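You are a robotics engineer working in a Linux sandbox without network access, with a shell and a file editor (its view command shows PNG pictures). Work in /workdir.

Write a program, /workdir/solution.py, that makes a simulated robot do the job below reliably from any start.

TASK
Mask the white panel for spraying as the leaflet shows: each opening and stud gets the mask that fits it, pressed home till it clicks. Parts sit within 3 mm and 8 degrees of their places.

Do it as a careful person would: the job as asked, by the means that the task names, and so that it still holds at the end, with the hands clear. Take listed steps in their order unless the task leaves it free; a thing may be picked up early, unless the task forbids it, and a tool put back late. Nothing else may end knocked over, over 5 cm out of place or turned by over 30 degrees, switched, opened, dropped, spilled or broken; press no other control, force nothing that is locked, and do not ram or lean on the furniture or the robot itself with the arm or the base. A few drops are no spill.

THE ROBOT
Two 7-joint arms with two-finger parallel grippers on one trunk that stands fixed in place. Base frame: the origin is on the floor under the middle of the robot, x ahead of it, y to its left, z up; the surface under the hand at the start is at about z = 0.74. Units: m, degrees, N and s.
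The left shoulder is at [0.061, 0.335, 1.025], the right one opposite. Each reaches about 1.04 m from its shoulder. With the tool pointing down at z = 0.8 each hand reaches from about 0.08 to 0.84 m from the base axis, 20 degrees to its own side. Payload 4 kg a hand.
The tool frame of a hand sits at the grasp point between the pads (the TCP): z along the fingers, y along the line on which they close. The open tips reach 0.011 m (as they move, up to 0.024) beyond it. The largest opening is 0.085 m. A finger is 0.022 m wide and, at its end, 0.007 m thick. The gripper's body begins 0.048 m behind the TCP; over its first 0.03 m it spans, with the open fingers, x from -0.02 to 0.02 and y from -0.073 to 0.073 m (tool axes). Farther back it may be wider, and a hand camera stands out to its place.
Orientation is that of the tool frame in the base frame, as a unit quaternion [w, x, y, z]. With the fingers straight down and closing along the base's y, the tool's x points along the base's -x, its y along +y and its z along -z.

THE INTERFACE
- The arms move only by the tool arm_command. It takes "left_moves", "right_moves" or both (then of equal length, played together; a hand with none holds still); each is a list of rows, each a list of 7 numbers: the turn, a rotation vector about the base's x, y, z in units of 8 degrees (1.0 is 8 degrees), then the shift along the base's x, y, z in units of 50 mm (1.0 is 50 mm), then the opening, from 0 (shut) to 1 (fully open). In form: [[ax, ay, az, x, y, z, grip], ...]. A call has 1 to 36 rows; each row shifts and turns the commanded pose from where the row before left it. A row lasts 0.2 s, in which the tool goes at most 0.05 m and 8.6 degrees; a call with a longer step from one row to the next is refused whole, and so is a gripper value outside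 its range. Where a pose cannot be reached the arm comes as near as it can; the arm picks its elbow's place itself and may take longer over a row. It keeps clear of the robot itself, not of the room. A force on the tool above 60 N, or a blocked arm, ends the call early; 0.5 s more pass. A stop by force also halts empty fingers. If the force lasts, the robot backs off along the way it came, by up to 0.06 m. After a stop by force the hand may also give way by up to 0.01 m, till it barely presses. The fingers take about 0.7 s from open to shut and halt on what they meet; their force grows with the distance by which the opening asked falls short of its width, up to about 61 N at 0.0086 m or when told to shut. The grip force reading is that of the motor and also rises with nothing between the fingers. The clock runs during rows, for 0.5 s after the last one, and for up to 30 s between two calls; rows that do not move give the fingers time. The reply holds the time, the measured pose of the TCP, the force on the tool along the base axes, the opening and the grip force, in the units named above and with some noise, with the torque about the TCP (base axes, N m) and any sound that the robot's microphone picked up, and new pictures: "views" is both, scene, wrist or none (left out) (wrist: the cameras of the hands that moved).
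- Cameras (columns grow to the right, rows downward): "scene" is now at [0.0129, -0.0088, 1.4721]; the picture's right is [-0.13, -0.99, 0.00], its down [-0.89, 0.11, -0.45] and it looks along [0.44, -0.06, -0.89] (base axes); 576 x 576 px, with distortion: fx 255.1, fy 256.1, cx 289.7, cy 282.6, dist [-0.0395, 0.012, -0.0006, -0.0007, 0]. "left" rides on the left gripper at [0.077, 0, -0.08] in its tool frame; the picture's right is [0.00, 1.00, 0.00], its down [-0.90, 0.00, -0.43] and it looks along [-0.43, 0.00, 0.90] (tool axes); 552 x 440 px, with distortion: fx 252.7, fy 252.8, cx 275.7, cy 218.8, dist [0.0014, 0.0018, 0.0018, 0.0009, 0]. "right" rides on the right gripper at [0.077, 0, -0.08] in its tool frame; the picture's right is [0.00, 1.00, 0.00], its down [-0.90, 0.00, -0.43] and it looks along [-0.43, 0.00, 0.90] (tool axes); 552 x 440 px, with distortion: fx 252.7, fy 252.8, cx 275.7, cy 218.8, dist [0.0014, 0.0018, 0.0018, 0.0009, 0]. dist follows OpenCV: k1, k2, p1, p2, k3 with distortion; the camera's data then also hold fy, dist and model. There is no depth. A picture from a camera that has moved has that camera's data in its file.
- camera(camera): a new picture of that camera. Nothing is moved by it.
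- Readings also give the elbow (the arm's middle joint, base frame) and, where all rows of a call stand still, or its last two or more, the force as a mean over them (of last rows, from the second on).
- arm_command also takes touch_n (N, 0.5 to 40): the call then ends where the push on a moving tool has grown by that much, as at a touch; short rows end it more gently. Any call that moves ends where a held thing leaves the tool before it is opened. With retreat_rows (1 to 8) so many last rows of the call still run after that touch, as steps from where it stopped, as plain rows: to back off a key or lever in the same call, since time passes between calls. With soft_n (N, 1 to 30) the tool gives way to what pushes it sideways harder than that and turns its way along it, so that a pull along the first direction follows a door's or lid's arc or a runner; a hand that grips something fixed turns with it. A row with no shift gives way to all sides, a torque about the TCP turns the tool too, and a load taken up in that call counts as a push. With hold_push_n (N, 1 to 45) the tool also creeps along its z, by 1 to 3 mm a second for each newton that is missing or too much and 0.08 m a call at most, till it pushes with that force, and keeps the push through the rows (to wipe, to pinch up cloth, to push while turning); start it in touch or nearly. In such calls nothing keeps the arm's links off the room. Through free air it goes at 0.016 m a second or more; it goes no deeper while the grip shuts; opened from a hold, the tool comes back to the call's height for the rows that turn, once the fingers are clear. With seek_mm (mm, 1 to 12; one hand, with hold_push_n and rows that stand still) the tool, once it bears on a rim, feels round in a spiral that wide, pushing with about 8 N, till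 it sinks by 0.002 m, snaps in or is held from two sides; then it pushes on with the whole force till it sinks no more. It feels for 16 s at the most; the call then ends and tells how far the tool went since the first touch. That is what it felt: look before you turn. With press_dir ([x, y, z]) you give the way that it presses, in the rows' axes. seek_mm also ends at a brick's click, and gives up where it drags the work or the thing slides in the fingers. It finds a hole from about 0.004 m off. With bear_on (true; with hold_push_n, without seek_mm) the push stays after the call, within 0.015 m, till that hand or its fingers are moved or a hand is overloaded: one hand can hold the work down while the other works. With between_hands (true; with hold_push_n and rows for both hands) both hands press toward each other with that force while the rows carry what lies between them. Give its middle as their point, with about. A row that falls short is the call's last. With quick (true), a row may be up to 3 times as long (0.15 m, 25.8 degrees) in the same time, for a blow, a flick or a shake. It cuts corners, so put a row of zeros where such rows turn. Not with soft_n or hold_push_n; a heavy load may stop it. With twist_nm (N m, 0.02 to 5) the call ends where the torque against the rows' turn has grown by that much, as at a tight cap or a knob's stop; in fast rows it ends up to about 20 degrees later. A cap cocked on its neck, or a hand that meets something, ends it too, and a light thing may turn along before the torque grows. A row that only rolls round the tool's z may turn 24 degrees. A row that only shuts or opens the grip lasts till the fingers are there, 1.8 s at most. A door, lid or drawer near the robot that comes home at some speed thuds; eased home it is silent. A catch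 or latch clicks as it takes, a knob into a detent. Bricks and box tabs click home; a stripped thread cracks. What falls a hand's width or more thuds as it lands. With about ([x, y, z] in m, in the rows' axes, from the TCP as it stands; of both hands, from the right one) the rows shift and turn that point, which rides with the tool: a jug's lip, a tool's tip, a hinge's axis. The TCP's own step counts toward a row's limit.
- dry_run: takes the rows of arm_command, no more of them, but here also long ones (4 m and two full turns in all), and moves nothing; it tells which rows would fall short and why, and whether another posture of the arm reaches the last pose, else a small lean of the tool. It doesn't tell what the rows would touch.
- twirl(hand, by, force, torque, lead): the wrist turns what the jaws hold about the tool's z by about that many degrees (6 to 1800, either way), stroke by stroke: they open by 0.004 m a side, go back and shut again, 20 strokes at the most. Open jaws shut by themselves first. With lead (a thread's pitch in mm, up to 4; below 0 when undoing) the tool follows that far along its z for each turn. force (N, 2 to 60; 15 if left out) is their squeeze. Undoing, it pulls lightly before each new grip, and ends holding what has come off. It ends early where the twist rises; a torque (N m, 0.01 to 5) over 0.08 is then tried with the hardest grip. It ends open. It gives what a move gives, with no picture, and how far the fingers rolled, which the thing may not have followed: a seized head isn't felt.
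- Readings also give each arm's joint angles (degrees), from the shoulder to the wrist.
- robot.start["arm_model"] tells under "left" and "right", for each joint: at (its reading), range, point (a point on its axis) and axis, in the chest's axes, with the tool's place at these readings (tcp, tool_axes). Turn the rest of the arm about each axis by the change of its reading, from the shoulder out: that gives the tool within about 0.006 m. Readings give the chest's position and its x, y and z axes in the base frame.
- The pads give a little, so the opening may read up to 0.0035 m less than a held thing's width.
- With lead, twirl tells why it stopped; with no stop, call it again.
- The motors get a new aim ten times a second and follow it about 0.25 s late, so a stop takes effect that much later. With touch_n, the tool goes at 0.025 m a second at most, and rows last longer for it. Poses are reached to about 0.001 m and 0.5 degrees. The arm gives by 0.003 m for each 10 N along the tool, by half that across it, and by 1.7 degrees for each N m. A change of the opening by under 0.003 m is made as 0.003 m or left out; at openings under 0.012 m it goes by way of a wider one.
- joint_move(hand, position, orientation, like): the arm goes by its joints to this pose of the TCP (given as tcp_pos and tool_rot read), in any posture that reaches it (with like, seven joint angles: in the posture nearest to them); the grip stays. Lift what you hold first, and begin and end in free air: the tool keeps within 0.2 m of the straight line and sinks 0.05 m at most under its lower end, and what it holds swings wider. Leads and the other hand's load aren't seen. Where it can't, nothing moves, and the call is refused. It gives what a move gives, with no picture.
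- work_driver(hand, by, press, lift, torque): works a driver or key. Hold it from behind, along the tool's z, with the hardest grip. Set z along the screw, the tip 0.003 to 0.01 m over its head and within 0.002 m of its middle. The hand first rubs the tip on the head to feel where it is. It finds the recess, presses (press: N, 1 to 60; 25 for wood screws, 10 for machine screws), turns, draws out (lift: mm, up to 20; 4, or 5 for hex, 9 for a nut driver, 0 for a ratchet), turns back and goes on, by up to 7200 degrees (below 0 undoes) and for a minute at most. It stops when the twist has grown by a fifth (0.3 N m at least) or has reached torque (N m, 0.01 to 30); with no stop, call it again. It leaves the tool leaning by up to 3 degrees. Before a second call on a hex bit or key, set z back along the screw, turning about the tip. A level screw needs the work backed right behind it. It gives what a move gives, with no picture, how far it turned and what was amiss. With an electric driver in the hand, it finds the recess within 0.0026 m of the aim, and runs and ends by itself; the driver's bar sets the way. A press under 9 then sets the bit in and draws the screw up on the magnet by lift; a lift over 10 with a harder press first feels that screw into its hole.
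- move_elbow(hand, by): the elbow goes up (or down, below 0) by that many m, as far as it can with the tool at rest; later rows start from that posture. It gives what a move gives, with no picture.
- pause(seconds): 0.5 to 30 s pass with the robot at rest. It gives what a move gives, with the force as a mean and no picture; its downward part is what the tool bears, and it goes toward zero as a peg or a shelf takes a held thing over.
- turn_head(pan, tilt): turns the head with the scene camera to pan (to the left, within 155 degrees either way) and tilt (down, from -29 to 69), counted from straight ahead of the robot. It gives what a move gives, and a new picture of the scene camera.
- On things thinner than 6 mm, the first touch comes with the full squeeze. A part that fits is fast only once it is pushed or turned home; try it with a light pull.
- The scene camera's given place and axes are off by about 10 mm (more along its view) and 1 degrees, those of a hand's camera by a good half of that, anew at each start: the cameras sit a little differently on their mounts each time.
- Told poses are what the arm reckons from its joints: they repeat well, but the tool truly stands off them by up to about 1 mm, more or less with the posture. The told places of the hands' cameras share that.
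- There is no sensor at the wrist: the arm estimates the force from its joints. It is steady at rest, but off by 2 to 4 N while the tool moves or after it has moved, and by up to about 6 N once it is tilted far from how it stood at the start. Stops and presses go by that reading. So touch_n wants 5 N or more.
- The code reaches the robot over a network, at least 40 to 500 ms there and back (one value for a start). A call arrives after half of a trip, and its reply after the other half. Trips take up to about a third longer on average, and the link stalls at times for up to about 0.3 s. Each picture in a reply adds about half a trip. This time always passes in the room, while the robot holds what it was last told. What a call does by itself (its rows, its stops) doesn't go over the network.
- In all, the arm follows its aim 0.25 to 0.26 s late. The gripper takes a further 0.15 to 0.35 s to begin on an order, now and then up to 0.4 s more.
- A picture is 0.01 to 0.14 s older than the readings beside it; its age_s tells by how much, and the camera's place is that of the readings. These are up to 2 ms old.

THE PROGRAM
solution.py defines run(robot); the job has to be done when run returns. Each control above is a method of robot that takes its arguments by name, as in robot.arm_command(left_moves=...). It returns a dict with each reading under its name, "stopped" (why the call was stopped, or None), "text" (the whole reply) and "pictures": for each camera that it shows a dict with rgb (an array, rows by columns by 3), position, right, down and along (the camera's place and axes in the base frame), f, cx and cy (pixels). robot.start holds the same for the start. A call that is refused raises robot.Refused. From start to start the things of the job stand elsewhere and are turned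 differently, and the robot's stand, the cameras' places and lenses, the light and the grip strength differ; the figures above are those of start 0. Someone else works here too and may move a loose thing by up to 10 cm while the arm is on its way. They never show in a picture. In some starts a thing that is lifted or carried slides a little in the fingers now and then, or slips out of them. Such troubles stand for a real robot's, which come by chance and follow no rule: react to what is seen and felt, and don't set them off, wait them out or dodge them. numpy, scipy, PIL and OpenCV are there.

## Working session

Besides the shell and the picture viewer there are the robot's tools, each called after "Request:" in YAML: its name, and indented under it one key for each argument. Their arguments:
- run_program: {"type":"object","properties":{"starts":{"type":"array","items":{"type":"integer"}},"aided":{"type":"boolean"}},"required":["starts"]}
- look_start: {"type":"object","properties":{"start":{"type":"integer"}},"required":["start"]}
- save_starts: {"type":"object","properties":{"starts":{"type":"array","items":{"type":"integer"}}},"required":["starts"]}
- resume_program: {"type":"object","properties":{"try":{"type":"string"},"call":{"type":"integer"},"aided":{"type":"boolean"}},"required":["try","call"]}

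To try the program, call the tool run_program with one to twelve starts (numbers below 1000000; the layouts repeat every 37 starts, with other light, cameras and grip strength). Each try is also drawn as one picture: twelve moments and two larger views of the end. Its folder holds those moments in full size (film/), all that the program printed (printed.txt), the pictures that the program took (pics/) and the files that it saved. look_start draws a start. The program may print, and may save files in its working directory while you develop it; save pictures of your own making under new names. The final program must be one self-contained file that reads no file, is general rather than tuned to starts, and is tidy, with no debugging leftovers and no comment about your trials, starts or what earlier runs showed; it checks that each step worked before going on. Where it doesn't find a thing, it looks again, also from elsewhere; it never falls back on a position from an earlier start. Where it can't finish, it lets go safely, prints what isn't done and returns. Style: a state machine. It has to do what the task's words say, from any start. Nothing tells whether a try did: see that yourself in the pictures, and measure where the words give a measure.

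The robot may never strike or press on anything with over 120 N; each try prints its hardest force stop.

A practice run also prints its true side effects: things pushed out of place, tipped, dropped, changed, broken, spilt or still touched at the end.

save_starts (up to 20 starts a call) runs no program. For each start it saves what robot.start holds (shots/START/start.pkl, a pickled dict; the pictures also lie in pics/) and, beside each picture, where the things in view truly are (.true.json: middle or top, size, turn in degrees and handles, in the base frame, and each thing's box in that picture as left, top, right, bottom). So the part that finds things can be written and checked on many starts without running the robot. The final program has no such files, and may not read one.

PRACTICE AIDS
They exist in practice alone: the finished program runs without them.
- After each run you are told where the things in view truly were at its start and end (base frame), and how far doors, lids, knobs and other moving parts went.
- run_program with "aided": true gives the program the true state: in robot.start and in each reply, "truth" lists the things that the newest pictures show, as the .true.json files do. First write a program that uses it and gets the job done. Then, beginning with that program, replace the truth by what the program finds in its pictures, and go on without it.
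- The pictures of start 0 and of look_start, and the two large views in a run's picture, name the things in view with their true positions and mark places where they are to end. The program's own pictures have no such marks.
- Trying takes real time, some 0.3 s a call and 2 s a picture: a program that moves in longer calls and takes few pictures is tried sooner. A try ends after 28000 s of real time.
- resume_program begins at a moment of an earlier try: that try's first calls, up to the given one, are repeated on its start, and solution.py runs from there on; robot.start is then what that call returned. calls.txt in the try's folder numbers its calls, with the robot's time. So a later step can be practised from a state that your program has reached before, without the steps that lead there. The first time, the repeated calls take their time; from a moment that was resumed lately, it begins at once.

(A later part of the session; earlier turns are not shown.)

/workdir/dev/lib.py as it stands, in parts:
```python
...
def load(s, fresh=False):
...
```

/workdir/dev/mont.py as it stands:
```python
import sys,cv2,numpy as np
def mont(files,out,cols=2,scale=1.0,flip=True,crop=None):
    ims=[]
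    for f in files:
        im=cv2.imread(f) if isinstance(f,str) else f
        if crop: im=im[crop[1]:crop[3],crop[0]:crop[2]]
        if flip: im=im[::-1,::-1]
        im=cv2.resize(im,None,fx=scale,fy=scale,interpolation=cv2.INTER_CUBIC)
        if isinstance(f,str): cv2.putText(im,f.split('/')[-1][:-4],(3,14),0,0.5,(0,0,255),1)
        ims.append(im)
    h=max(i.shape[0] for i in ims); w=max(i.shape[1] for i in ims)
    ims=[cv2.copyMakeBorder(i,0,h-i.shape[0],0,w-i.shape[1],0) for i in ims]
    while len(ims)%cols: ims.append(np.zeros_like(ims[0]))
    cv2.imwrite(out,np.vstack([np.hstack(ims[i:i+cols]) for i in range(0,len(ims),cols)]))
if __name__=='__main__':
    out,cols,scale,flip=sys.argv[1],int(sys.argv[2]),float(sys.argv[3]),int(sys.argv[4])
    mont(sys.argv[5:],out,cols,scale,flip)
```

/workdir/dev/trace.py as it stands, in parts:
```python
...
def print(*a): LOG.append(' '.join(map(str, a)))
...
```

View /workdir/runs/051_start379/fits0.png

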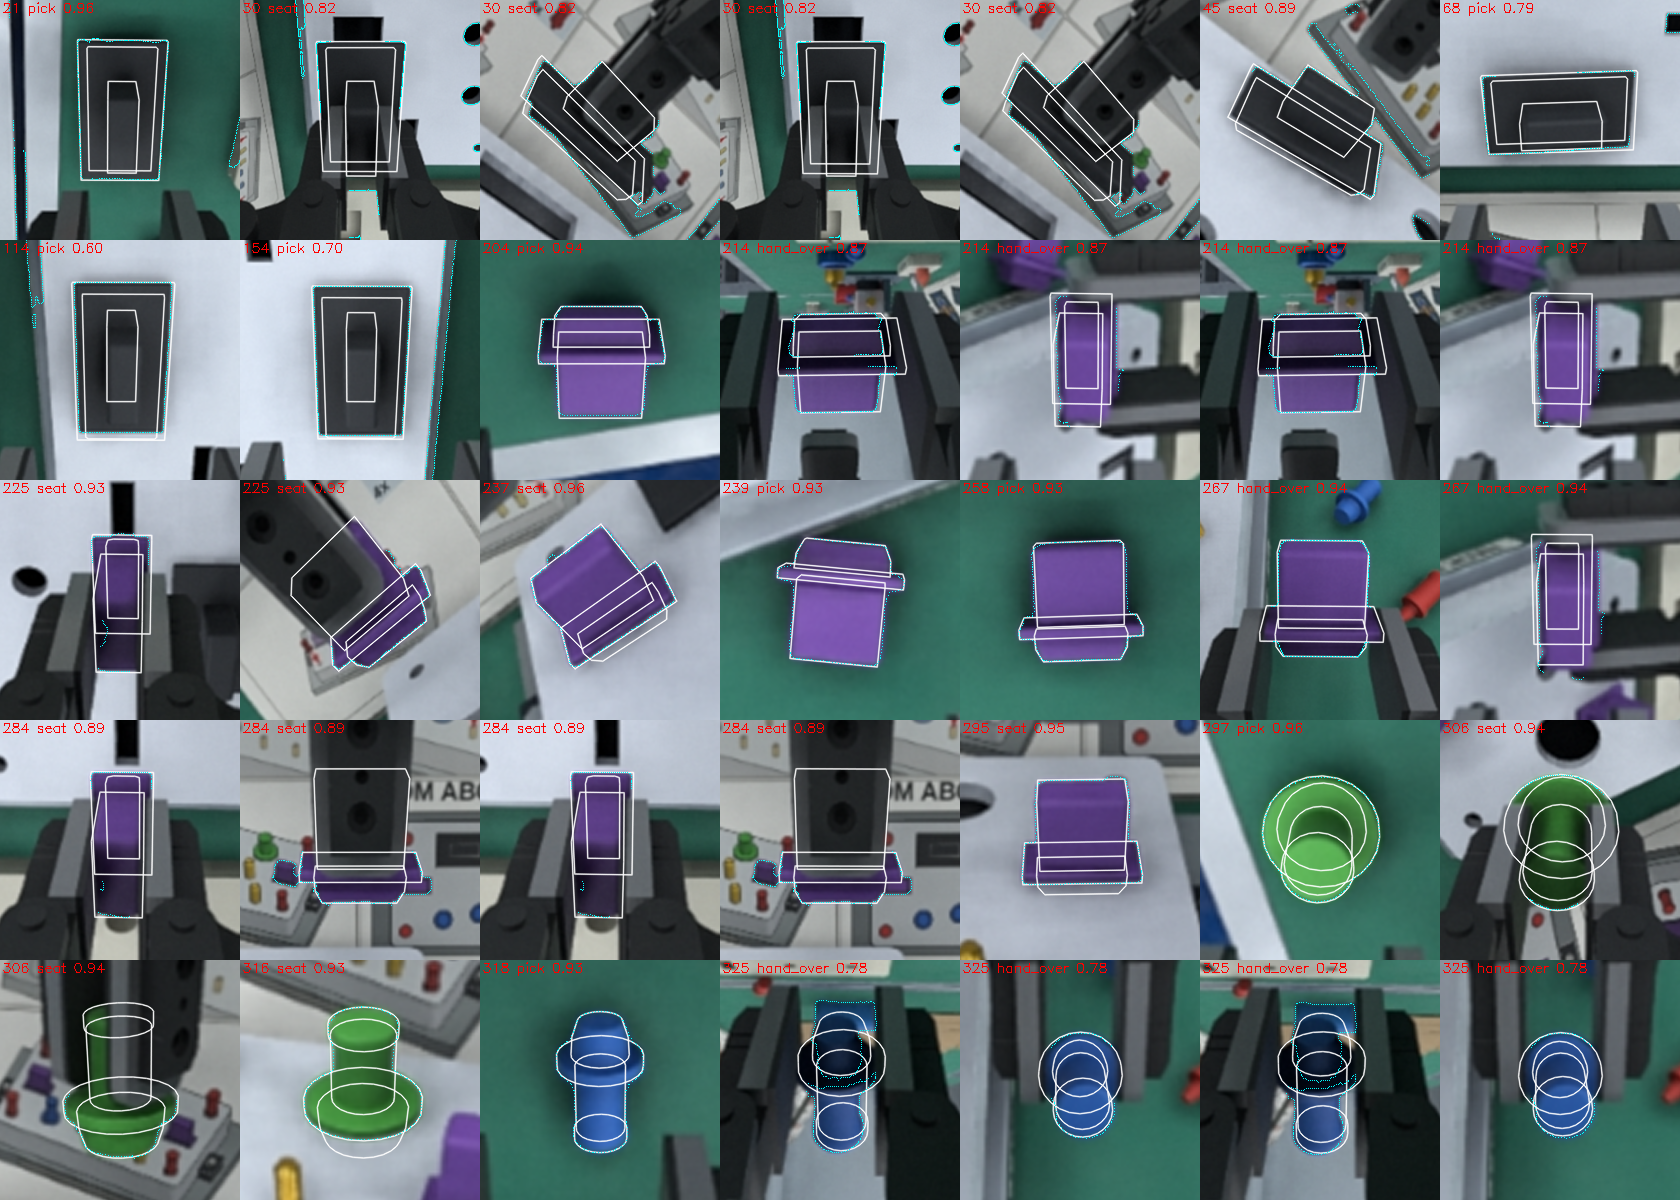

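```bash
cd /workdir && cat src/e_masks.py src/f_fit.py
```

```text
# ---------------------------------------------------------------- the masks

class Kind:
    """A sort of mask, made of convex pieces that are given as sections (z, radius) or (z, half x, half y) in mm.

    Its z axis runs from the nose to the handle, with z = 0 where it comes to rest on the panel.
    """

    def __init__(self, name, colour, pieces, places, oval=(1, 1)):
        self.name, self.colour = name, colour
        self.round = len(pieces[0][0]) == 2
        self.sections = [np.array([(s[0], s[1], s[-1]) for s in piece]) * MM for piece in pieces]
        self.foot, self.top = self.sections[0][0, 0], self.sections[-1][-1, 0]
        self.middle = Z * (self.foot + self.top) / 2
        self.places = [pose(turn(Z, 90), (x * MM, y * MM, 0)) for x, y in places]
        a = np.linspace(0, 2 * np.pi, 24, endpoint=False)
        circle = np.column_stack([np.cos(a), np.sin(a)])
        square = circle / abs(circle).max(1, keepdims=True)
        self.pieces = [self.rings(piece, circle * oval if self.round else square[3::6]) for piece in self.sections]
        levels = np.vstack([np.linspace(a, b, 2 + int((b[0] - a[0]) / (3 * MM)))
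                            for piece in self.sections for a, b in zip(piece, piece[1:])])
        self.outline = self.rings(levels, circle[::2] if self.round else square)
        self.radius = float(np.linalg.norm(self.outline - self.middle, axis=1).max())
        self.facets = ConvexHull(self.outline - self.middle).equations
        self.boxes = np.array([(piece.min(0), piece.max(0)) for piece in self.pieces])
        self.twists = (0,) if self.round else (0, 90)
        self.rolls = [pose(turn(Z, roll)) for roll in range(0, 360, 15 if self.round else 180)]

    @staticmethod
    def rings(sections, shape):
        return np.vstack([np.column_stack([shape * (hx, hy), np.full(len(shape), z)]) for z, hx, hy in sections])

    def laid_flat(self, R):
        """The orientation in which the mask comes to lie when it is let go at R on level ground."""
        for _ in range(2):
            under = self.facets[np.argmax(self.facets[:, :3] @ -R[2] / -self.facets[:, 3]), :3]
            R = swing(R @ under, -Z) @ R
        return R

    def squared(self, T, across):
        """The same pose; a round mask is rolled until its y axis is as near as can be to a direction."""
        x = np.cross(across, T[:3, 2])
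        return pose(axes(T[:3, 2], x), T[:3, 3]) if self.round and norm(x) > 0.05 else T


def plug(nose, flange, handle):
    return (((-9, nose - 1.7), (-4.6, nose - 0.3), (0, nose)), ((0, flange), (3, flange)),
            ((3, handle), (21, handle)), ((21, handle + 0.5), (24, handle + 0.5)))


def cover(x, y, handle):
    return (((-7.3, x - 1.9, y - 1.5), (-3.7, x - 0.2, y - 0.2), (0, x, y)),
            ((0, x + 3.5, y + 3.5), (2.5, x + 3.5, y + 3.5)), ((2.5, handle, 5.6), (22.7, handle, 5.6)))


STUDS, CAP_SHAPE = ((-8, -38), (-46, -24), (-46, -58)), (((0, 6.45), (20.3, 6.45), (23.7, 4.7)),)
KINDS = (Kind('window mask', 'black', cover(28, 14, 15.3), [(36, 30)]),
         Kind('slot mask', 'purple', cover(12, 4.4, 11), [(0, 82), (0, -82)]),
         Kind('large plug', 'green', plug(12, 15.5, 8.2), [(36, -44)]),
         Kind('medium plug', 'blue', plug(7.1, 10.6, 6.2), [(-30, 12), (-36, 52)]),
         Kind('cap', 'yellow', CAP_SHAPE, STUDS),
         Kind('small plug', 'red', plug(3.7, 7.2, 6.1), [(48, 94), (48, -94), (-48, 94), (-48, -94)]))
WINDOW, CAP = KINDS[0], KINDS[4]
STUD = Kind('stud', 'yellow', (((0, 3), (13.5, 3)),), STUDS)


def carrying_grip(kind):
    """The opening to ask for; a cap is hollow rubber and gets half the squeeze."""
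    return 6 * MM if kind is CAP else 0.0


def as_held(kind, opening):
    """The shape between the fingers, in which a cap turns oval."""
    if kind is not CAP:
        return kind
    flat = min(1, (opening + 0.3 * MM) / (2 * CAP.sections[0][0, 1]))
    return Kind(CAP.name, CAP.colour, CAP_SHAPE, STUDS, (1.6 - 0.6 * flat, flat))


class Mask:
    """One mask with its pose: in the base frame, or in the tool frame while a hand holds it."""

    def __init__(self, kind, T, score=1.0):
        self.kind, self.pose, self.score = kind, T, score
        self.flat, self.hollow = False, 0.0

    @property
    def middle(self):
        return carry(self.pose, self.kind.middle)

    @property
    def axis(self):
        return self.pose[:3, 2]

    def turn_over(self):
        self.pose = self.pose @ pose(turn(Y, 180), 2 * self.kind.middle)
        self.hollow = -self.hollow


# ---------------------------------------------------------------- fitting a mask to its silhouettes

def matte(rgb, mask, coloured):
    """The share of each pixel that a mask covers, by unmixing the colours on both sides of its border."""
    def nearby(region):
        weight = region.astype(np.float32)
        total = cv2.GaussianBlur(weight, (0, 0), 1.2)[..., None]
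        return cv2.GaussianBlur(rgb * weight[..., None], (0, 0), 1.2) / (total + 1e-9), total[..., 0] > 0.01

    core, halo = grown(mask, -1), grown(mask, 2)
    (fore, has_fore), (back, has_back) = nearby(core), nearby(~halo)
    contrast = fore - back
    probe = contrast - 0.7 * coloured * contrast.mean(2, keepdims=True)
    share = ((rgb - back) * probe).sum(2) / ((contrast * probe).sum(2) + 1e-6)
    return np.where(halo & ~core & has_fore & has_back, np.clip(share, 0, 1), mask).astype(np.float32)


def crossings(share, known):
    """Where the share passes one half between known pixels, with the directions in which it falls."""
    fall = -np.stack(np.gradient(cv2.GaussianBlur(share, (0, 0), 1))[::-1], -1)
    points, normals = [np.zeros((0, 2))], [np.zeros((0, 2))]
    for dx, dy in ((1, 0), (0, 1)):
        here, there = np.s_[:share.shape[0] - dy, :share.shape[1] - dx], np.s_[dy:, dx:]
        a, b = share[here], share[there]
        rows, cols = np.nonzero(((a > 0.5) != (b > 0.5)) & known[here] & known[there])
        u = (0.5 - a[rows, cols]) / (b[rows, cols] - a[rows, cols])
        points.append(np.column_stack([cols + u * dx, rows + u * dy]))
        normals.append(fall[rows, cols] + fall[rows + dy, cols + dx])
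    normals = np.vstack(normals)
    return np.vstack(points), normals / (np.linalg.norm(normals, axis=1, keepdims=True) + 1e-9)


class Sighting:
    """What one view shows of a kind's colour around a place: its region, its contour, and what is hidden.

    Other masks of that colour count as hiding it, and so does the trough's rim if the mask may be sunken there.
    """

    def __init__(self, view, kind, place, radius, bench, others, sunken):
        self.view, self.kind, self.ground = view, kind, bench.support if sunken else bench.ground
        ball = view.project(place + radius * np.vstack([view.camera[:3, :2].T, -view.camera[:3, :2].T]))
        self.corner = np.clip(ball.min(0) - 3, 0, view.size).astype(int)
        x1, y1 = np.clip(ball.max(0) + 4, 0, view.size).astype(int)
        window = np.s_[self.corner[1]:y1, self.corner[0]:x1]
        colour = view.shows(kind.colour)[window]
        self.distance = norm(place - view.eye)
        self.scale = view.focal[0] / max((place - view.eye) @ view.camera[:3, 2], 0.02)
        self.usable = min(colour.shape) > 8 and angle(place - view.eye, view.camera[:3, 2]) < 60
        if not self.usable:
            return
        pixels = np.indices(colour.shape)[::-1].reshape(2, -1).T + self.corner
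        rays = view.rays(pixels)
        fixed = view.to_solids(rays, bench.fixtures, place, radius)
        hidden = fixed < self.distance + 3 * MM
        hidden &= view.eye[2] + fixed * rays[:, 2] > bench.ground.at(place) + 3 * MM
        hidden |= view.to_solids(rays, view.grippers, place, radius) < self.distance + (1 if kind is WINDOW else 0.012)
        if kind is WINDOW:
            hidden |= np.isfinite(view.to_solids(rays, bench.dark_holes(), place, radius))
        hidden = (hidden | ~view.inside(pixels, 1)).reshape(colour.shape)
        if sunken:
            beyond = view.to_solids(rays, [(bench.foot, TROUGH[None])], place, radius)
            hidden |= (np.isfinite(beyond) & (beyond > fixed + MM)).reshape(colour.shape)
        for other in KINDS[1:]:
            if other.colour != kind.colour:
                hidden |= grown(grown(view.shows(other.colour)[window], -1), 1)
        for mask in others:
            hidden |= self.render(mask.pose, mask.kind, colour.shape) > 0.5
        self.known = ~grown(hidden, 1)
        colour = binary_fill_holes(grown(grown(colour, -1), 2) & colour)
        self.share = matte((view.rgb[window] / view.hand.white).astype(np.float32), colour, kind is not WINDOW)
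        points, self.normals = crossings(self.share, grown(self.known, -1))
        self.contour = view.flatten(points + self.corner) if len(points) else points

    def in_sight(self, points):
        pixels = self.view.project(points) - self.corner
        return map_coordinates(self.known, [pixels[..., 1], pixels[..., 0]], order=0)

    def above_ground(self, T, piece):
        """A piece's corners, with those that are sunk in a hole brought up to its rim."""
        points = carry(T, piece)
        points[:, 2] = np.maximum(points[:, 2], self.ground.at(points, -3))
        return points

    def render(self, T, kind, shape, slip=0):
        image = np.zeros(np.multiply(shape, 3), np.uint8)
        for piece in kind.pieces:
            uv = (self.view.project(self.above_ground(T, piece)) + slip - self.corner) * 3 + 1
            cv2.fillConvexPoly(image, cv2.convexHull(np.round(uv * 4).astype(np.int32)), 255, shift=2)
        return cv2.resize(image, shape[::-1], interpolation=cv2.INTER_AREA) / 255

    def compare(self, T, slip):
        """Areas (m²) of the silhouette at T: in sight, lacking the colour, and with the colour just outside it."""
        model = self.render(T, self.kind, self.share.shape, slip)
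        band = grown(model > 0.5, max(2, int(round(3 * MM * self.scale)))) & self.known
        miss = (model - self.share)[band]
        return np.array([model[band].sum(), miss[miss > 0].sum(), -miss[miss < 0].sum()]) / self.scale ** 2

    def equations(self, T, slip):
        """The contour's distances (pixels) from the silhouette, and their slopes by shift, turn and slip."""
        camera, q = self.view.camera, self.contour - slip / self.view.focal
        best, i = np.full(len(q), np.inf), np.arange(len(q))
        normals, touch = np.zeros((len(q), 2)), np.zeros((len(q), 3))
        for piece in self.kind.pieces:
            points = carry(inverse(camera), self.above_ground(T, piece))
            flat = points[:, :2] / points[:, 2:]
            a = cv2.convexHull(flat.astype(np.float32), returnPoints=False)[:, 0]
            b = np.roll(a, -1)
            edge = flat[b] - flat[a]
            length = np.hypot(*edge.T) + 1e-12
            n = edge[:, ::-1] * (1, -1) / length[:, None]
            outside = q @ n.T - (flat[a] * n).sum(1)
            k = outside.argmax(1)
            nearer = outside[i, k] < best
            u = np.clip(((q - flat[a[k]]) * edge[k]).sum(1) / length[k] ** 2, 0, 1)[:, None]
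            best[nearer], normals[nearer] = outside[i, k][nearer], n[k][nearer]
            touch[nearer] = ((1 - u) * points[a[k]] + u * points[b[k]])[nearer]
        focal = self.view.focal[0]
        pull = np.column_stack([normals, -(normals * q).sum(1)]) * focal / touch[:, 2:] @ camera[:3, :3].T
        lever = carry(camera, touch) - carry(T, self.kind.middle)
        agree = (normals * self.normals).sum(1) > 0.2
        return best[agree] * focal, np.hstack([pull, np.cross(lever, pull), normals])[agree]


def spread(frame, shifts, degrees):
    """The weights of a guess that is good to so many m along, and degrees about, the axes of a frame."""
    weights = np.zeros((6, 6))
    weights[:3, :3] = frame @ np.diag(np.broadcast_to(shifts, 3) ** -2.0) @ frame.T
    weights[3:, 3:] = frame @ np.diag(np.radians(np.broadcast_to(degrees, 3)) ** -2.0) @ frame.T
    return weights


LOOSE = spread(np.eye(3), 15 * MM, 40)
LYING_FLAT = spread(np.eye(3), 15 * MM, (0.1, 0.1, 40))


def resting(kind, T, floor):
    """How far the mask floats over the floor, and how that changes by shift and turn."""
    points = carry(T, kind.outline)
    gaps = points[:, 2] - floor(points)
    share = np.exp((gaps.min() - gaps) / (0.4 * MM))
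    lever = share @ points / share.sum() - carry(T, kind.middle)
    return gaps.min(), np.concatenate([Z, np.cross(lever, Z)])


def align(kind, T, sightings, floor=None, weights=LOOSE, reaches=(4, 4, 3, 2, 1.5, 1, 0.7, 0.5, 0.5)):
    """Moves a guessed pose until the silhouettes lie on the contours; points beyond reach (mm) count little.

    Each picture may slip as far as its camera's place is in doubt. The score is 1 for an exact match.
    """
    guess, slips = Mask(kind, T), np.zeros((len(sightings), 2))
    for reach in reaches:
        middle = carry(T, kind.middle)
        H, g = np.zeros((6 + slips.size,) * 2), np.zeros(6 + slips.size)
        H[:6, :6] = weights
        g[:6] = -weights @ np.concatenate([middle - guess.middle, rotvec(T[:3, :3] @ guess.pose[:3, :3].T)])
        if floor:
            height, slope = resting(kind, T, floor)
            w = 1 / ((0.2 * MM) ** 2 + (0.1 * height) ** 2)
            H[:6, :6] += w * np.outer(slope, slope)
            g[:6] -= w * height * slope
        for i, sighting in enumerate(sightings):
            r, J = sighting.equations(T, slips[i])
            w = 0.3 / (1 + (r / max(0.7, reach * MM * sighting.scale)) ** 2) ** 2
            own, firmness = [6 + 2 * i, 7 + 2 * i], (sighting.view.doubt * sighting.scale) ** -2
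            unknowns = list(range(6)) + own
            H[np.ix_(unknowns, unknowns)] += J.T @ (J * w[:, None])
            g[unknowns] += J.T @ (w * r)
            H[own, own] += firmness
            g[own] -= firmness * slips[i]
        step = np.linalg.solve(H, g)
        R = spin(step[3:6]) @ T[:3, :3]
        T, slips = pose(R, middle + step[:3] - R @ kind.middle), slips + step[6:].reshape(-1, 2)
    seen, lacking, beside = sum((s.compare(T, slip) for s, slip in zip(sightings, slips)), np.zeros(3))
    strain = sum((norm(slip) / s.scale / (s.view.doubt + MM)) ** 2 for s, slip in zip(sightings, slips))
    if seen < 40 * MM ** 2:
        return Mask(kind, T, 0)
    afloat = min(0.1, abs(resting(kind, T, floor)[0]) / 0.05) if floor else 0
    return Mask(kind, T, 1 - (lacking + beside) / seen - 0.02 * strain / len(sightings) - afloat)


def attitudes(kind):
    """Orientations from which any of the mask's can be reached by aligning, each with a bonus if it is a usual one."""
    rolls, yaws = ((0,), (0,)) if kind.round else ((90, 0), range(0, 180, 20))
    upright = [(0.1 * (tilt == 0), turn(Z, yaw) @ turn(Y, tilt)) for tilt in (0, 180) for yaw in yaws]
    return upright + [(0.1 * (tilt == 95 and roll == rolls[0]), turn(Z, yaw) @ turn(Y, tilt) @ turn(Z, roll))
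                      for tilt in (45, 95, 135) for roll in rolls for yaw in range(0, 360, 20)]


def search(kind, place, floor, sightings):
    """The best fitting mask near a place, in whatever attitude."""
    cell, half, ground = 2 * MM, 2 * kind.radius, place[2] - 7 * MM
    ticks, corner = np.arange(0, 2 * half, cell), np.array([place[0] - half, place[1] - half, ground - half / 2])
    voxels = corner + np.stack(np.meshgrid(ticks, ticks, ticks, indexing='ij'), -1)
    votes = np.zeros(voxels.shape[:3] + (2,))
    for sighting in sightings:
        uv = (sighting.view.project(voxels) - sighting.corner).astype(np.float32).reshape(len(ticks), -1, 2)
        layers = np.dstack([sighting.share * sighting.known, sighting.known]).astype(np.float32)
        votes += cv2.remap(layers, uv, None, cv2.INTER_LINEAR).reshape(votes.shape)
    height = voxels[..., 2] - ground
    hull = ((votes[..., 0] + 0.25) / (votes[..., 1] + 0.5)) ** 2 * (height > -11 * MM)
    near = np.linalg.norm(voxels[..., :2] - place[:2], axis=-1) < 0.8 * kind.radius
    near &= (np.indices(hull.shape).sum(0) % 2 == 0) & (height > 3 * MM) & (height < 25 * MM)
    middles = voxels[near][np.argsort(-hull[near])[:300]]
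    body = 0.9 * (kind.outline[::(len(kind.outline) // 50) | 1] - kind.middle)
    seeds = []
    for bonus, R in attitudes(kind):
        index = np.round((middles[:, None] + body @ R.T - corner) / cell).astype(int).clip(0, len(ticks) - 1)
        filled = hull[index[..., 0], index[..., 1], index[..., 2]].mean(1)
        seeds.append((filled.max() + bonus, R, middles[filled.argmax()]))
    seeds.sort(key=lambda seed: -seed[0])

    def tried(R, middle, flat, **options):
        R = kind.laid_flat(R) if flat else R
        T = pose(R, middle - R @ kind.middle)
        T = shifted(T, -Z * np.clip(resting(kind, T, floor)[0], -8 * MM, 8 * MM))
        mask = align(kind, T, sightings, floor, LYING_FLAT if flat else LOOSE, **options)
        mask.flat = flat
        return mask

    def best_of(masks):
        return max(masks, key=lambda mask: mask.score + 0.02 * mask.flat)

    fits = []
    for _, R, middle in seeds[:30]:
        fits.append(tried(R, middle, False, reaches=(4, 4, 3, 2, 1.5)))
        if len(fits) >= 6 and not 0.55 < best_of(fits).score < 0.86:
            break
    best = best_of(fits)
    twists = [np.eye(3), turn(X, 180)] + [turn(axis, 90) for axis in (X, Y, -X, -Y, Z) if not kind.round]
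    return best_of([tried(best.pose[:3, :3] @ twist, best.middle, flat) for twist in twists for flat in (False, True)])


def roughness(view, cap):
    """How much the shade of a cap's top face departs from an even slope; a bore there makes it high."""
    spots = level_grid(np.arange(-1, 1.01, 0.125), np.arange(-1, 1.01, 0.125), 1).reshape(-1, 3)
    spots = spots[np.hypot(spots[:, 0], spots[:, 1]) <= 1]
    facing = CAP.squared(cap.pose, np.cross(cap.axis, view.eye - cap.middle))
    image = cv2.GaussianBlur(view.rgb[..., :2].mean(2).astype(np.float32), (0, 0), 0.5)
    shade = np.log(view.sample(image, carry(facing, spots * (3.5 * MM, 4.2 * MM, CAP.top))[None])[0] + 8)
    return float((shade - spots @ np.linalg.lstsq(spots, shade, rcond=None)[0]).std())


def hollowness(cap, sightings):
    """Above 0 if the views show a cap's bore at its foot and its taper at its top, below 0 for the reverse."""
    turned = Mask(CAP, cap.pose)
    turned.turn_over()
    evidence = 0
    for sighting in sightings:
        weight, facing = min(1, sighting.scale * MM / 1.4) ** 4, cap.axis @ unit(sighting.view.eye - cap.middle)
        ways = [align(CAP, way.pose, [sighting], None, spread(np.eye(3), 3 * MM, (0.1, 0.1, 3)), (2, 1, 0.5, 0.5))
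                for way in (cap, turned)]
        if sighting.in_sight(carry(cap.pose, CAP.outline)).mean() > 0.9:
            evidence += weight * np.clip((ways[0].score - ways[1].score) / 0.01, -1, 1)
        near = ways[int(facing < 0)]
        if abs(facing) > 0.35 and sighting.in_sight(carry(near.pose, CAP.outline[-12:])).mean() > 0.7:
            evidence -= weight * np.sign(facing) * np.clip((roughness(sighting.view, near) - 0.052) / 0.02, -1, 1.5)
    return evidence
```

```bash
cd /workdir && cat dev/lib.py; cat src/g_bench.py; python3 - <<'E'
import pickle,numpy as np
np.set_printoptions(precision=3,suppress=True,linewidth=200)
J=pickle.load(open('runs/051_start374/joints.pkl','rb'))
for c,s,r in J:
    if 444<=c<=462:
        print(c,s)
        for h in('left','right'): print('   ',h,np.array(r[h+'_tcp_pos']),np.array(r[h+'_tool_rot']),'el',np.array(r[h+'_elbow']),np.array(r[h+'_joint angles']).round(),np.array(r[h+'_contact_force']))
E
```

```text
"""offline helpers: executes the src files into this namespace and loads surveys"""
import sys, os, pickle, glob, time, json
sys.path.insert(0, '/workdir/dev')
for f in sorted(glob.glob('/workdir/src/*.py')):
    exec(compile(open(f).read(), f, 'exec'))
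from mont import mont
np.set_printoptions(precision=4, suppress=True, linewidth=170)
START = pickle.load(open('/workdir/shots/0/start.pkl', 'rb'))
def mkview(d, hand):
    T = d['told']
    v = View(dict(rgb=d['rgb'], right=T[:3, 0], down=T[:3, 1], along=T[:3, 2], position=T[:3, 3], f=d['focal'][0], fy=d['focal'][1], cx=d['centre'][0], cy=d['centre'][1], dist=d['dist']), hand, [])
    v.tool = d['tool']; v.grippers = d.get('grippers') or [(d['tool'], hand_boxes(d['opening']))]
    return v
SURV = {int(p.split('start')[1].split('/')[0]): p for p in sorted(glob.glob('/workdir/runs/00[89]_start*/survey.pkl'))}
def load(s, fresh=False):
    d = pickle.load(open(SURV[s], 'rb'))
    hands = {n: Hand(n, START) for n in ('left', 'right')}
    views = [mkview(v, hands[v['hand']]) for v in d['views']]
    c = f'/tmp/cal{s}.pkl'
    for i in range(0, 10): views[i].grippers = views[i].grippers[:1] + views[i ^ 1].grippers[:1]
    if os.path.exists(c) and not fresh:
        panel, hands['left'].mount_error, hands['right'].mount_error = pickle.load(open(c, 'rb'))
    else:
        score, panel = max((spot_panel(v) for v in views[:2]), key=lambda s: s[0])
        panel, used = calibrate(views, panel, list(hands.values()))
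        pickle.dump((panel, hands['left'].mount_error, hands['right'].mount_error), open(c, 'wb'))
    for i in range(0, 10): views[i].grippers = views[i].grippers[:1] + views[i ^ 1].grippers[:1]
    balance([v for i, v in enumerate(views) if i not in (4, 5, 6, 7)], panel)
    src = d['truth'] or [json.load(open(f)) for f in glob.glob(f'/workdir/shots/{s}/pics/*.true.json')]
    for v in views:
        register(v, panel, BENCH_MARKS, 2 * ARM_SLACK, (3, 1.5)); v.doubt = 0.8 * MM
    return views, panel, hands, src
def things(src):
    out = []
    for t in src:
        if t is None: continue
        for o in (t['things'] if isinstance(t, dict) else t):
            if 'centre' in o and not any(q['name'] == o['name'] and norm(np.subtract(q['centre'], o['centre'])) < 0.004 for q in out): out.append(o)
    return out
def load_log(path):
    hands = {n: Hand(n, START) for n in ('left', 'right')}
    views = []
    for t, r in pickle.load(open(path, 'rb')):
        for h, p in r['pictures'].items():
            if h == 'scene': continue
            if h + '_tcp_pos' in r: hands[h].read(r)
            views.append(View(p, hands[h], hands.values())); views[-1].tag = t
    return views, hands
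def load4():
    views, hands = load_log('/workdir/runs/004_start2/log.pkl'); x = np.load('/workdir/dev/x4.npy')
    hands['right'].mount_error, hands['left'].mount_error = nudge(x[:6]), nudge(x[6:12])
    balance(views[:24], flat_pose(*x[12:16]))
    return views, flat_pose(*x[12:16]), hands
def wire(im, v, T, box, s=1, col=(0, 0, 255), off=(0, 0)):
    c = np.array(list(itertools.product(*np.array(box).reshape(2, 3).T)))
    for i in range(8):
        for j in range(i):
            if bin(i ^ j).count('1') == 1:
                P = carry(T, np.linspace(c[i], c[j], 8))
                if ((P - v.eye) @ v.camera[:3, 2]).min() < 0.02: continue
                uv = (v.project(P) - off + 0.5) * s - 0.5
                cv2.polylines(im, [np.round(uv * 8).astype(np.int32)], False, col, 1, cv2.LINE_AA, 3)
def zoom(v, centre, half, s):
    u = np.round(v.project(centre) - half).astype(int)
    im = cv2.warpAffine(v.rgb[..., ::-1].copy(), np.array([[s, 0, (0.5 - u[0]) * s - 0.5], [0, s, (0.5 - u[1]) * s - 0.5]], float), (int(2 * half * s),) * 2, flags=cv2.INTER_CUBIC)
    return im, u

def overlay(m, S, size=280, pad=0.006):
    ims = []
    for s in S:
        half = max(8, int(s.scale * (m.kind.radius + pad))); z = size / half / 2
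        im, u = zoom(s.view, m.middle, half, z)
        for p in m.kind.pieces:
            uv = (s.view.project(carry(m.pose, p)) - u + 0.5) * z - 0.5
            cv2.polylines(im, [cv2.convexHull(np.round(uv * 8).astype(np.int32))], True, (255, 255, 255), 1, cv2.LINE_AA, 3)
        pts, _ = crossings(s.share, grown(s.known, -1))
        for q in ((pts + s.corner - u + 0.5) * z - 0.5): cv2.circle(im, tuple(np.round(q).astype(int)), 1, (255, 255, 0), -1)
        for q in ((np.argwhere(~s.known)[:, ::-1] + s.corner - u + 0.5) * z - 0.5)[::2]: cv2.circle(im, tuple(np.round(q).astype(int)), 0, (0, 0, 255), -1)
        ims.append(im)
    return ims
class FakeRobot:
    start = START
def scene(s):
    views, panel, hands, t = load(s)
    c = f'/tmp/scene{s}.pkl'; b = Bench(); b.set_up(panel)
    if os.path.exists(c):
        lf, ms, cl = pickle.load(open(c, 'rb')); b.set_up(panel, lf); b.clutter = cl
        for k, T, sc, ho in ms: m = Mask(KINDS[k], T, sc); m.hollow = ho; b.loose.append(m)
    else:
        lf = b.find_leaflet(views); b.set_up(panel, lf); b.find_masks(views)
        pickle.dump((lf, [(KINDS.index(m.kind), m.pose, m.score, m.hollow) for m in b.loose], b.clutter), open(c, 'wb'))
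    return Rig(FakeRobot, b), views
def records(run):
    out = []
    for r in pickle.load(open(sorted(glob.glob(f'/workdir/runs/{run}*/records.pkl'), key=len)[0], 'rb')):
        vs = []
        for d in r['views']:
            h = Hand(d['hand'], START); h.mount_error, h.white, h.pose = d['mount'], d['white'], d['tool']
            v = mkview(d, h); v.local, v.doubt = d['local'], d['doubt']; vs.append(v)
        r['views'] = vs; out.append(r)
    return out
def bench_of(r):
    d = r['bench']; b = Bench(); b.set_up(d['panel'], d['leaflet']); b.clutter = d['clutter']
    for k, T, flat in d['loose']: m = Mask(KINDS[k], T); m.flat = flat; b.loose.append(m)
    for k, i, T in d['seated']: b.seated[KINDS[k], i] = Mask(KINDS[k], T)
    return b
def big(v, centre, half_m=0.03, size=560, gamma=0.7):
    half = int(half_m * v.focal[0] / ((centre - v.eye) @ v.camera[:3, 2])); z = size / half / 2
    im, u = zoom(v, centre, half, z)
    return np.clip((im / 255.) ** gamma * 255, 0, 255).astype(np.uint8), u, z
def draw(im, u, z, v, m, col=(255, 255, 255)):
    for p in m.kind.pieces:
        uv = (v.project(carry(m.pose, p)) - u + 0.5) * z - 0.5
        cv2.polylines(im, [cv2.convexHull(np.round(uv * 8).astype(np.int32))], True, col, 1, cv2.LINE_AA, 3)
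_scene = scene
RECS = {7: '012_start7', 9: '012_start9', 11: '012_start11', 12: '012_start12', 13: '012_start13', 17: '012_start17'}
def scene(s):
    if s in SURV: return _scene(s)
    R = records(RECS[s]); hands = {n: Hand(n, START) for n in ('left', 'right')}
    views = [v for r in R for v in r['views']]
    for v in views:
        h = hands[v.hand.name]; h.mount_error, h.white = v.hand.mount_error, v.hand.white; v.hand = h
    c = f'/tmp/scene{s}.pkl'; b = Bench()
    if os.path.exists(c):
        panel, lf, ms, cl = pickle.load(open(c, 'rb')); b.set_up(panel, lf); b.clutter = cl
        for k, T, sc, ho in ms: m = Mask(KINDS[k], T, sc); m.hollow = ho; b.loose.append(m)
    else:
        own = R[0]['views']; keep = [v.local for v in views]
        for v in own: v.local = np.eye(4)
        panel, _ = calibrate(own, max((spot_panel(v) for v in own[:2]), key=lambda s: s[0])[1], list(hands.values())); b.set_up(panel)
        for v in views: b.register(v); v.doubt = 0.8 * MM
        lf = b.find_leaflet(views); b.set_up(panel, lf); b.find_masks(views)
        pickle.dump((panel, lf, [(KINDS.index(m.kind), m.pose, m.score, m.hollow) for m in b.loose], b.clutter), open(c, 'wb'))
    return Rig(FakeRobot, b), views


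# ---------------------------------------------------------------- the bench and what lies on it

# In mm from the middle of the panel's foot: plate, panel, clamps, racks, rack pegs, the neighbour's nozzle stand.
FIXTURES = np.array([(-75, -130, 0, 75, 130, 12), (-65, -110, 12, 65, 110, 42),
                     (-14, 111, 12, 14, 128, 30), (-14, -128, 12, 14, -111, 30),
                     (-125, 170, 0, 75, 280, 14), (-125, -280, 0, 75, -170, 14),
                     (-62, -227, 14, -58, -223, 24), (-97, -191, 14, -93, -187, 24),
                     (-97, -263, 14, -93, -259, 24), (5, -510, 0, 45, -412, 40)]).reshape(-1, 2, 3) * MM
POCKETS = ((45, 225, 15, 29), (-5, 197, 6, 13), (-5, 253, 6, 13), (45, -225, 12, 12), (-5, -199, 7, 7),
           (-5, -251, 7, 7), (-52, 199, 4, 4), (-52, 251, 4, 4), (-97, 199, 4, 4), (-97, 251, 4, 4))
# The rack's pocket for the window mask, which is wide enough for a small mask to lie in.
TROUGH = np.array([(30, 196, 3), (60, 254, 14)]) * MM
LEAFLET_HALF, LEAFLET_DEPTH, LEAFLET_HEIGHT, LEAFLET_SLOPE = 0.21, 0.195, 0.265, 1.75
NEIGHBOURS_LEAFLETS = ((0.11, -0.62), (0.11, 0.76))
TABLE_FRONT, WALL = -0.21, 0.31
MAP_CORNER, MAP_SHAPE = np.array([0.1, -0.9]), (1100, 1800)
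LEAST_SCORE = 0.68


class Relief:
    """A map of heights with cells of 1 mm, and its versions with the obstacles widened."""

    def __init__(self, heights=None):
        self.heights = np.full(MAP_SHAPE, TABLE_Z, np.float32) if heights is None else heights.copy()
        self.widened = {}

    def add(self, points, cut=False):
        """Raises the map (or cuts it down) to the points' greatest height, all over their convex footprint."""
        cells = (points[:, :2] - MAP_CORNER) / MM
        low = np.clip(cells.min(0).astype(int), 0, MAP_SHAPE)
        patch = self.heights[low[0]:max(0, int(cells[:, 0].max()) + 2), low[1]:max(0, int(cells[:, 1].max()) + 2)]
        if patch.size:
            hull = cv2.convexHull(np.round(cells - low)[:, ::-1].astype(np.int32))
            drawn = cv2.fillConvexPoly(patch.copy(), hull, float(points[:, 2].max()))
            patch[:] = drawn if cut else np.maximum(patch, drawn)

    def add_box(self, frame, box, cut=False):
        self.add(carry(frame, list(itertools.product(*np.transpose(box)))), cut)

    def add_leaflet(self, frame):
        for x in np.arange(0, LEAFLET_DEPTH, 2 * MM):
            top = min(LEAFLET_HEIGHT, LEAFLET_SLOPE * (x + 2 * MM))
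            self.add_box(frame, [(x, -LEAFLET_HALF, 0), (x + 2 * MM, LEAFLET_HALF, top)])

    def at(self, points, widen=0):
        """The greatest height within so many mm of each point; the least, if they are negative."""
        if widen not in self.widened:
            shape = cv2.MORPH_ELLIPSE if widen < 6 else cv2.MORPH_RECT
            disc = cv2.getStructuringElement(shape, (2 * abs(widen) + 1,) * 2)
            self.widened[widen] = (cv2.dilate if widen > 0 else cv2.erode)(self.heights, disc)
        cells = np.round((np.asarray(points)[..., :2] - MAP_CORNER) / MM).astype(int)
        return self.widened[widen][cells[..., 0].clip(0, MAP_SHAPE[0] - 1), cells[..., 1].clip(0, MAP_SHAPE[1] - 1)]

    def room(self, points, widen):
        """How far the lowest of the points stays above the map."""
        return float((points[..., 2] - self.at(points, widen)).min())


class Bench:
    """The work place as far as it is known: the panel, its surroundings, and the masks."""

    def __init__(self):
        self.loose, self.seated, self.studs, self.clutter = [], {}, [], []
        self.panel = self.foot = self.fixtures = self.leaflets = self.ground = self.support = None
        self.fixed = Relief(Relief().heights + 0.12)
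        self.relief_key = self.last_relief = None

    def set_up(self, panel, leaflet=None):
        """Draws the fixed things; while the leaflet's place is unknown, it may be anywhere behind the panel."""
        self.panel, self.foot = panel, shifted(panel, Z * (TABLE_Z - PANEL_TOP))
        self.fixtures = [(self.foot, FIXTURES)]
        self.studs = [Mask(STUD, panel @ place) for place in STUD.places]
        self.ground = Relief()
        for box in FIXTURES[[0, 1, 4, 5]]:
            self.ground.add_box(self.foot, box)
        self.support = Relief(self.ground.heights)
        for x, y, hx, hy in POCKETS:
            self.support.add_box(self.foot, np.array([(x - hx, y - hy, 3), (x + hx, y + hy, 3)]) * MM, cut=True)
        self.fixed = Relief()
        for box in list(FIXTURES) + [[(WALL, -1.5, 0), (1, 1.5, 0.6)]]:
            self.fixed.add_box(self.foot, box)
        guesses = [(0.085, -0.09), (0.085, 0.09)] if leaflet is None else []
        self.leaflets = [self.foot @ flat_pose(x, y, 0, 0) for x, y in list(NEIGHBOURS_LEAFLETS) + guesses]
        self.leaflets += [] if leaflet is None else [leaflet]
        for frame in self.leaflets:
            self.fixed.add_leaflet(frame)
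        if leaflet is not None:
            sheet = np.array([[(0, -LEAFLET_HALF, -3 * MM), (0.306, LEAFLET_HALF, 0)]])
            self.fixtures.append((leaflet @ pose(spin(-Y * np.arctan(LEAFLET_SLOPE))), sheet))
        self.relief_key = None

    def point(self, x, y, z=0):
        return carry(self.foot, (x, y, z))

    def place(self, kind, index):
        return self.panel @ kind.places[index]

    def free_places(self, kind):
        return [index for index in range(len(kind.places)) if (kind, index) not in self.seated]

    def in_trough(self, place):
        return box_distance(carry(inverse(self.foot), [place]), TROUGH[None]) < 9 * MM

    def dark_holes(self):
        holes = [(x, y, r, r) for x, y, r in ROUND_HOLES] + list(SQUARE_HOLES[len(self.seated) > 0:])
        return [(self.panel, np.array([[(x - a, y - b, -1), (x + a, y + b, 0)] for x, y, a, b in holes]) * MM)]

    def register(self, view, held=()):
        """Corrects a view's camera by the panel and the racks; returns how many of their marks agree."""
        solids = [(mask.pose, mask.kind.boxes + [[-1.5 * MM], [1.5 * MM]]) for mask in self.things() + list(held)]
        return register(view, self.panel, BENCH_MARKS, 2 * ARM_SLACK, (4, 2, 1.5), solids)[0]

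    def floor(self, points):
        """What each point may rest on; one that seems to lie deep in a wall is taken to be beside it."""
        near = self.support.at(points, -2)
        return np.where(points[:, 2] > near - 3 * MM, near, self.support.at(points, -6))

    def things(self):
        return self.studs + list(self.seated.values()) + self.loose

    def relief(self, without=()):
        masks = [mask for mask in self.things() if mask not in without]
        key = [mask.pose.tobytes() for mask in masks] + [len(self.clutter)]
        if key != self.relief_key:
            self.relief_key, self.last_relief = key, Relief(self.fixed.heights)
            for mask in masks:
                for piece in mask.kind.pieces:
                    self.last_relief.add(carry(mask.pose, piece))
            for points in self.clutter:
                self.last_relief.add(points)
        return self.last_relief

    def headroom(self, points):
        """The room that a moving hand has beyond its safety margin."""
        return self.relief().room(points, 15) - 15 * MM

    def votes(self, views, colour, points):
        """For each point, how many views show the colour there and how many have it in sight."""
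        hits, sights = np.zeros((2, len(points)))
        for view in views:
            pixels, lines = view.project(points), points - view.eye
            distances = np.linalg.norm(lines, axis=1)
            open_to_view = view.inside(pixels, 1) & (lines @ view.camera[:3, 2] > 0.5 * distances)
            cover = view.to_solids(lines / distances[:, None], self.fixtures + view.grippers, points[0], 2)
            open_to_view &= cover > distances
            sights += open_to_view
            hits += open_to_view & (map_coordinates(view.shows(colour), pixels.T[::-1], order=0) > 0)
        return hits, sights

    def find_leaflet(self, views):
        """The leaflet's front edge: behind it no view shows the bare table."""
        xs, ys = np.arange(0.04, 0.26, 2 * MM), np.arange(-0.38, 0.35, 2 * MM)
        grid = carry(self.foot, level_grid(xs, ys, 0))
        free = np.max([view.sample(view.shows('table').astype(np.float32), grid) for view in views], axis=0)
        best = (-np.inf, None)
        for yaw in np.radians(np.arange(-10, 10.1, 0.5)):
            local = level_grid(np.arange(-0.036, 0.11, 2 * MM), np.arange(-0.24, 0.241, 2 * MM), 0) @ spin(Z * yaw)
            beyond = np.maximum(-local[..., 0], abs(local[..., 1]) - LEAFLET_HALF)
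            template = np.clip(beyond / MM, -1, 1) * (abs(beyond) < 12 * MM) * (local[..., 0] < 0.08)
            scores = cv2.matchTemplate(2 * free - 1, template.astype(np.float32), cv2.TM_CCORR)
            _, score, _, (col, row) = cv2.minMaxLoc(scores)
            if score / abs(template).sum() > best[0]:
                best = (score / abs(template).sum(), self.foot @ flat_pose(xs[row] + 0.036, ys[col] + 0.24, 0, yaw))
        return best[1] if best[0] > 0.4 else None

    def sightings(self, views, kind, place, radius, mask=None):
        """The best sightings of a place, with all known masks but this one left out of them."""
        others = [other for other in self.things() if other is not mask and other.kind.colour == kind.colour
                  and norm(other.middle - place) < 0.15]
        sunken = kind is not WINDOW and self.in_trough(place) and (mask is None or mask.flat)
        found = []
        for view in sorted(views, key=lambda view: norm(view.eye - place)):
            if len(found) < 5 and view.inside(view.project(place), 3):
                sighting = Sighting(view, kind, place, radius, self, others, sunken)
                found += [sighting] if sighting.usable and len(sighting.contour) >= 15 else []
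        return found

    def patches(self, views, kind):
        """Groups of points, just above the ground, where most views that see them show the kind's colour."""
        cell = 2 * MM
        grid = carry(self.foot, level_grid(np.arange(TABLE_FRONT, WALL - 0.02, cell), np.arange(-0.56, 0.53, cell), 0))
        grid[..., 2] = self.ground.at(grid) + 7 * MM
        maybe = np.max([view.sample(view.shows(kind.colour).astype(np.uint8), grid) for view in views], axis=0) > 0
        maybe &= self.fixed.at(grid) < grid[..., 2] + 6 * MM
        if maybe.any():
            hits, sights = self.votes(views, kind.colour, grid[maybe])
            maybe[maybe] = (hits >= 0.6 * sights) & (hits >= 2)
        count, labels = cv2.connectedComponents(grown(grown(maybe, -1), 1).astype(np.uint8))
        return [grid[labels == label] for label in range(1, count)]

    def find_masks(self, views):
        """Finds the loose masks anew; other things of their colours become clutter."""
        self.loose, self.clutter = [], []
        for kind in KINDS:
            for points in self.patches(views, kind):
                self.explain(views, kind, points)
            found = sorted((mask for mask in self.loose if mask.kind is kind), key=lambda mask: -mask.score)
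            for mask in found[len(self.free_places(kind)):]:
                self.loose.remove(mask)
                self.clutter.append(carry(mask.pose, kind.outline))

    def explain(self, views, kind, points):
        """Fits masks to a patch of colour until little of it is left."""
        for _ in range(4):
            points = self.unexplained(points, kind)
            if len(points) < (175 if kind is WINDOW else 15):
                return
            middle = points[np.linalg.norm(points - points.mean(0), axis=1).argmin()]
            sightings = self.sightings(views, kind, middle, 2 * kind.radius)
            plausible = len(sightings) > 1 and len(points) < 250 * (kind.radius / 0.018) ** 2
            mask = search(kind, middle, self.floor, sightings) if plausible else None
            if mask is None or mask.score < LEAST_SCORE:
                if middle[2] < PANEL_TOP:
                    self.clutter.append(points + Z * min(0.03, 0.002 * np.sqrt(len(points))))
                return
            if kind is CAP:
                mask.hollow = hollowness(mask, sightings)
                if mask.hollow < 0:
                    mask.turn_over()
            self.loose.append(mask)

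    def unexplained(self, points, kind):
        for mask in self.things():
            if mask.kind.colour == kind.colour and len(points):
                outline = carry(mask.pose, mask.kind.outline)[:, :2] / MM
                hull = cv2.convexHull(outline.astype(np.float32))
                points = points[[cv2.pointPolygonTest(hull, (x, y), True) < -3 for x, y in points[:, :2] / MM]]
        return points
444 hand_over
    left [ 0.626 -0.033  0.849] [ 0.27   0.654  0.653 -0.269] el [0.418 0.342 1.246] [ -1.  59. -30.  74. -27.  42. -84.] [ 1.3 -2.1  0. ]
    right [ 0.628 -0.071  0.862] [-0.272  0.653  0.651  0.275] el [ 0.401 -0.428  1.251] [-15.  58. -37.  78. -21.  46.  98.] [1.4 0.7 1.3]
445 hand_over
    left [0.626 0.012 0.895] [ 0.27   0.654  0.653 -0.269] el [0.395 0.369 1.277] [ -6.  54. -30.  76. -27.  48. -84.] [ 0.6 -2.7  0.2]
    right [ 0.628 -0.071  0.862] [-0.272  0.653  0.651  0.275] el [ 0.401 -0.428  1.251] [-15.  58. -37.  78. -21.  46.  98.] [2.5 1.3 1.2]
446 seat
    left [ 0.575 -0.17   0.815] [-0.071  0.832  0.11   0.539] el [ 0.07  -0.087  1.083] [  90.   81.   56.   65.   16.   44. -103.] [ 1.7 -2.4  0.6]
    right [ 0.677 -0.143  0.866] [0.002 0.256 0.967 0.001] el [ 0.41  -0.291  1.256] [  7.  57. -26.  52.  22.  75. 122.] [2.5 0.4 0.1]
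449 recover
    left [ 0.575 -0.17   0.815] [-0.071  0.832  0.11   0.539] el [ 0.07  -0.087  1.084] [  90.   81.   56.   65.   16.   44. -103.] [ 1.5 -2.4  0.6]
    right [ 0.677 -0.143  0.866] [0.002 0.256 0.967 0.001] el [ 0.41  -0.291  1.256] [  7.  57. -26.  52.  22.  75. 122.] [2.5 0.5 0. ]
450 recover
    left [ 0.575 -0.17   0.815] [-0.07   0.832  0.11   0.539] el [ 0.184 -0.049  1.159] [  73.   71.   13.   64.   67.   61. -128.] [ 0.7 -2.7  1.7]
    right [ 0.677 -0.143  0.866] [0.002 0.256 0.967 0.001] el [ 0.41  -0.291  1.256] [  7.  57. -26.  52.  22.  75. 122.] [2.6 0.5 0.4]
451 recover
    left [ 0.575 -0.17   0.814] [-0.07   0.832  0.109  0.539] el [ 0.184 -0.049  1.159] [  73.   71.   13.   64.   67.   61. -128.] [ 0.5 -2.7  1.8]
    right [ 0.677 -0.143  0.866] [0.002 0.256 0.967 0.001] el [ 0.41  -0.291  1.256] [  7.  57. -26.  52.  22.  75. 122.] [2.4 0.5 0.4]
452 seat
    left [ 0.573 -0.171  0.968] [-0.069  0.832  0.11   0.539] el [ 0.051 -0.066  1.168] [ 93.  69.  65.  66.   8.  48. -85.] [-0.2 -3.2  1.1]
    right [ 0.677 -0.143  1.005] [0.006 0.256 0.967 0.006] el [ 0.39  -0.279  1.281] [ 10.  53. -26.  34.  20.  95. 126.] [2.6 1.4 0.2]
453 recover
    left [ 0.574 -0.169  0.966] [-0.071  0.832  0.11   0.539] el [ 0.051 -0.066  1.166] [ 93.  70.  65.  66.   8.  48. -85.] [ 0.6 -3.1  1.4]
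    right [ 0.677 -0.143  1.001] [0.004 0.256 0.967 0.004] el [ 0.391 -0.278  1.279] [ 10.  53. -26.  34.  21.  95. 126.] [ 2.8  0.8 -0.9]
454 recover
    left [ 0.575 -0.169  0.966] [-0.071  0.832  0.11   0.539] el [ 0.161 -0.01   1.252] [  74.   57.   16.   65.   60.   64. -113.] [-0.6 -1.7  1.2]
    right [ 0.677 -0.143  1.001] [0.004 0.256 0.967 0.004] el [ 0.391 -0.278  1.279] [ 10.  53. -26.  34.  21.  95. 126.] [ 2.5  0.5 -0.1]
455 recover
    left [ 0.574 -0.169  0.965] [-0.07   0.833  0.109  0.539] el [ 0.161 -0.01   1.251] [  74.   57.   16.   65.   60.   64. -113.] [-0.7 -1.8  1.1]
    right [ 0.677 -0.143  1.001] [0.004 0.256 0.967 0.004] el [ 0.391 -0.278  1.279] [ 10.  53. -26.  34.  21.  95. 126.] [ 2.5  0.5 -0.1]
456 seat
    left [ 0.544 -0.169  0.991] [-0.07   0.833  0.109  0.539] el [ 0.019 -0.062  1.172] [ 97.  69.  71.  68.   3.  50. -81.] [ 0.3 -3.1  0.7]
    right [ 0.677 -0.143  1.001] [0.004 0.256 0.967 0.004] el [ 0.391 -0.278  1.279] [ 10.  53. -26.  34.  21.  95. 126.] [ 1.9  0.4 -0.4]
457 seat
    left [ 0.544 -0.169  0.99 ] [-0.071  0.832  0.11   0.539] el [ 0.019 -0.062  1.172] [ 97.  69.  71.  68.   3.  50. -81.] [ 0.4 -3.   0.5]
    right [ 0.677 -0.143  1.001] [0.004 0.256 0.967 0.004] el [ 0.391 -0.278  1.279] [ 10.  53. -26.  34.  21.  95. 126.] [ 1.8  0.3 -0.4]
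458 seat
    left [ 0.538 -0.145  0.989] [-0.096  0.85   0.064  0.514] el [ 0.014 -0.05   1.199] [ 98.  65.  68.  74.   5.  47. -74.] [ 0.5 -3.3  1.6]
    right [ 0.677 -0.143  1.001] [0.004 0.256 0.967 0.004] el [ 0.391 -0.278  1.279] [ 10.  53. -26.  34.  20.  95. 126.] [2.1 0.3 0. ]
459 seat
    left [ 0.677 -0.003  0.835] [ 0.385  0.595 -0.592  0.384] el [0.447 0.492 0.993] [-21.  95. -85.  64.  29.  48.  77.] [-0.2 -3.6  0.1]
    right [ 0.677 -0.143  0.866] [-0.001  0.255  0.967  0.   ] el [ 0.411 -0.29   1.254] [  8.  57. -25.  51.  22.  75. 123.] [4.  0.9 0.7]
462 seat
    left [ 0.677 -0.003  0.835] [ 0.386  0.595 -0.592  0.383] el [0.447 0.492 0.993] [-21.  95. -85.  64.  29.  48.  77.] [-0.1 -3.7  0.2]
    right [ 0.677 -0.142  0.841] [-0.001  0.256  0.967  0.   ] el [ 0.416 -0.29   1.246] [  7.  59. -25.  53.  22.  72. 122.] [2.8 1.2 0.4]
```

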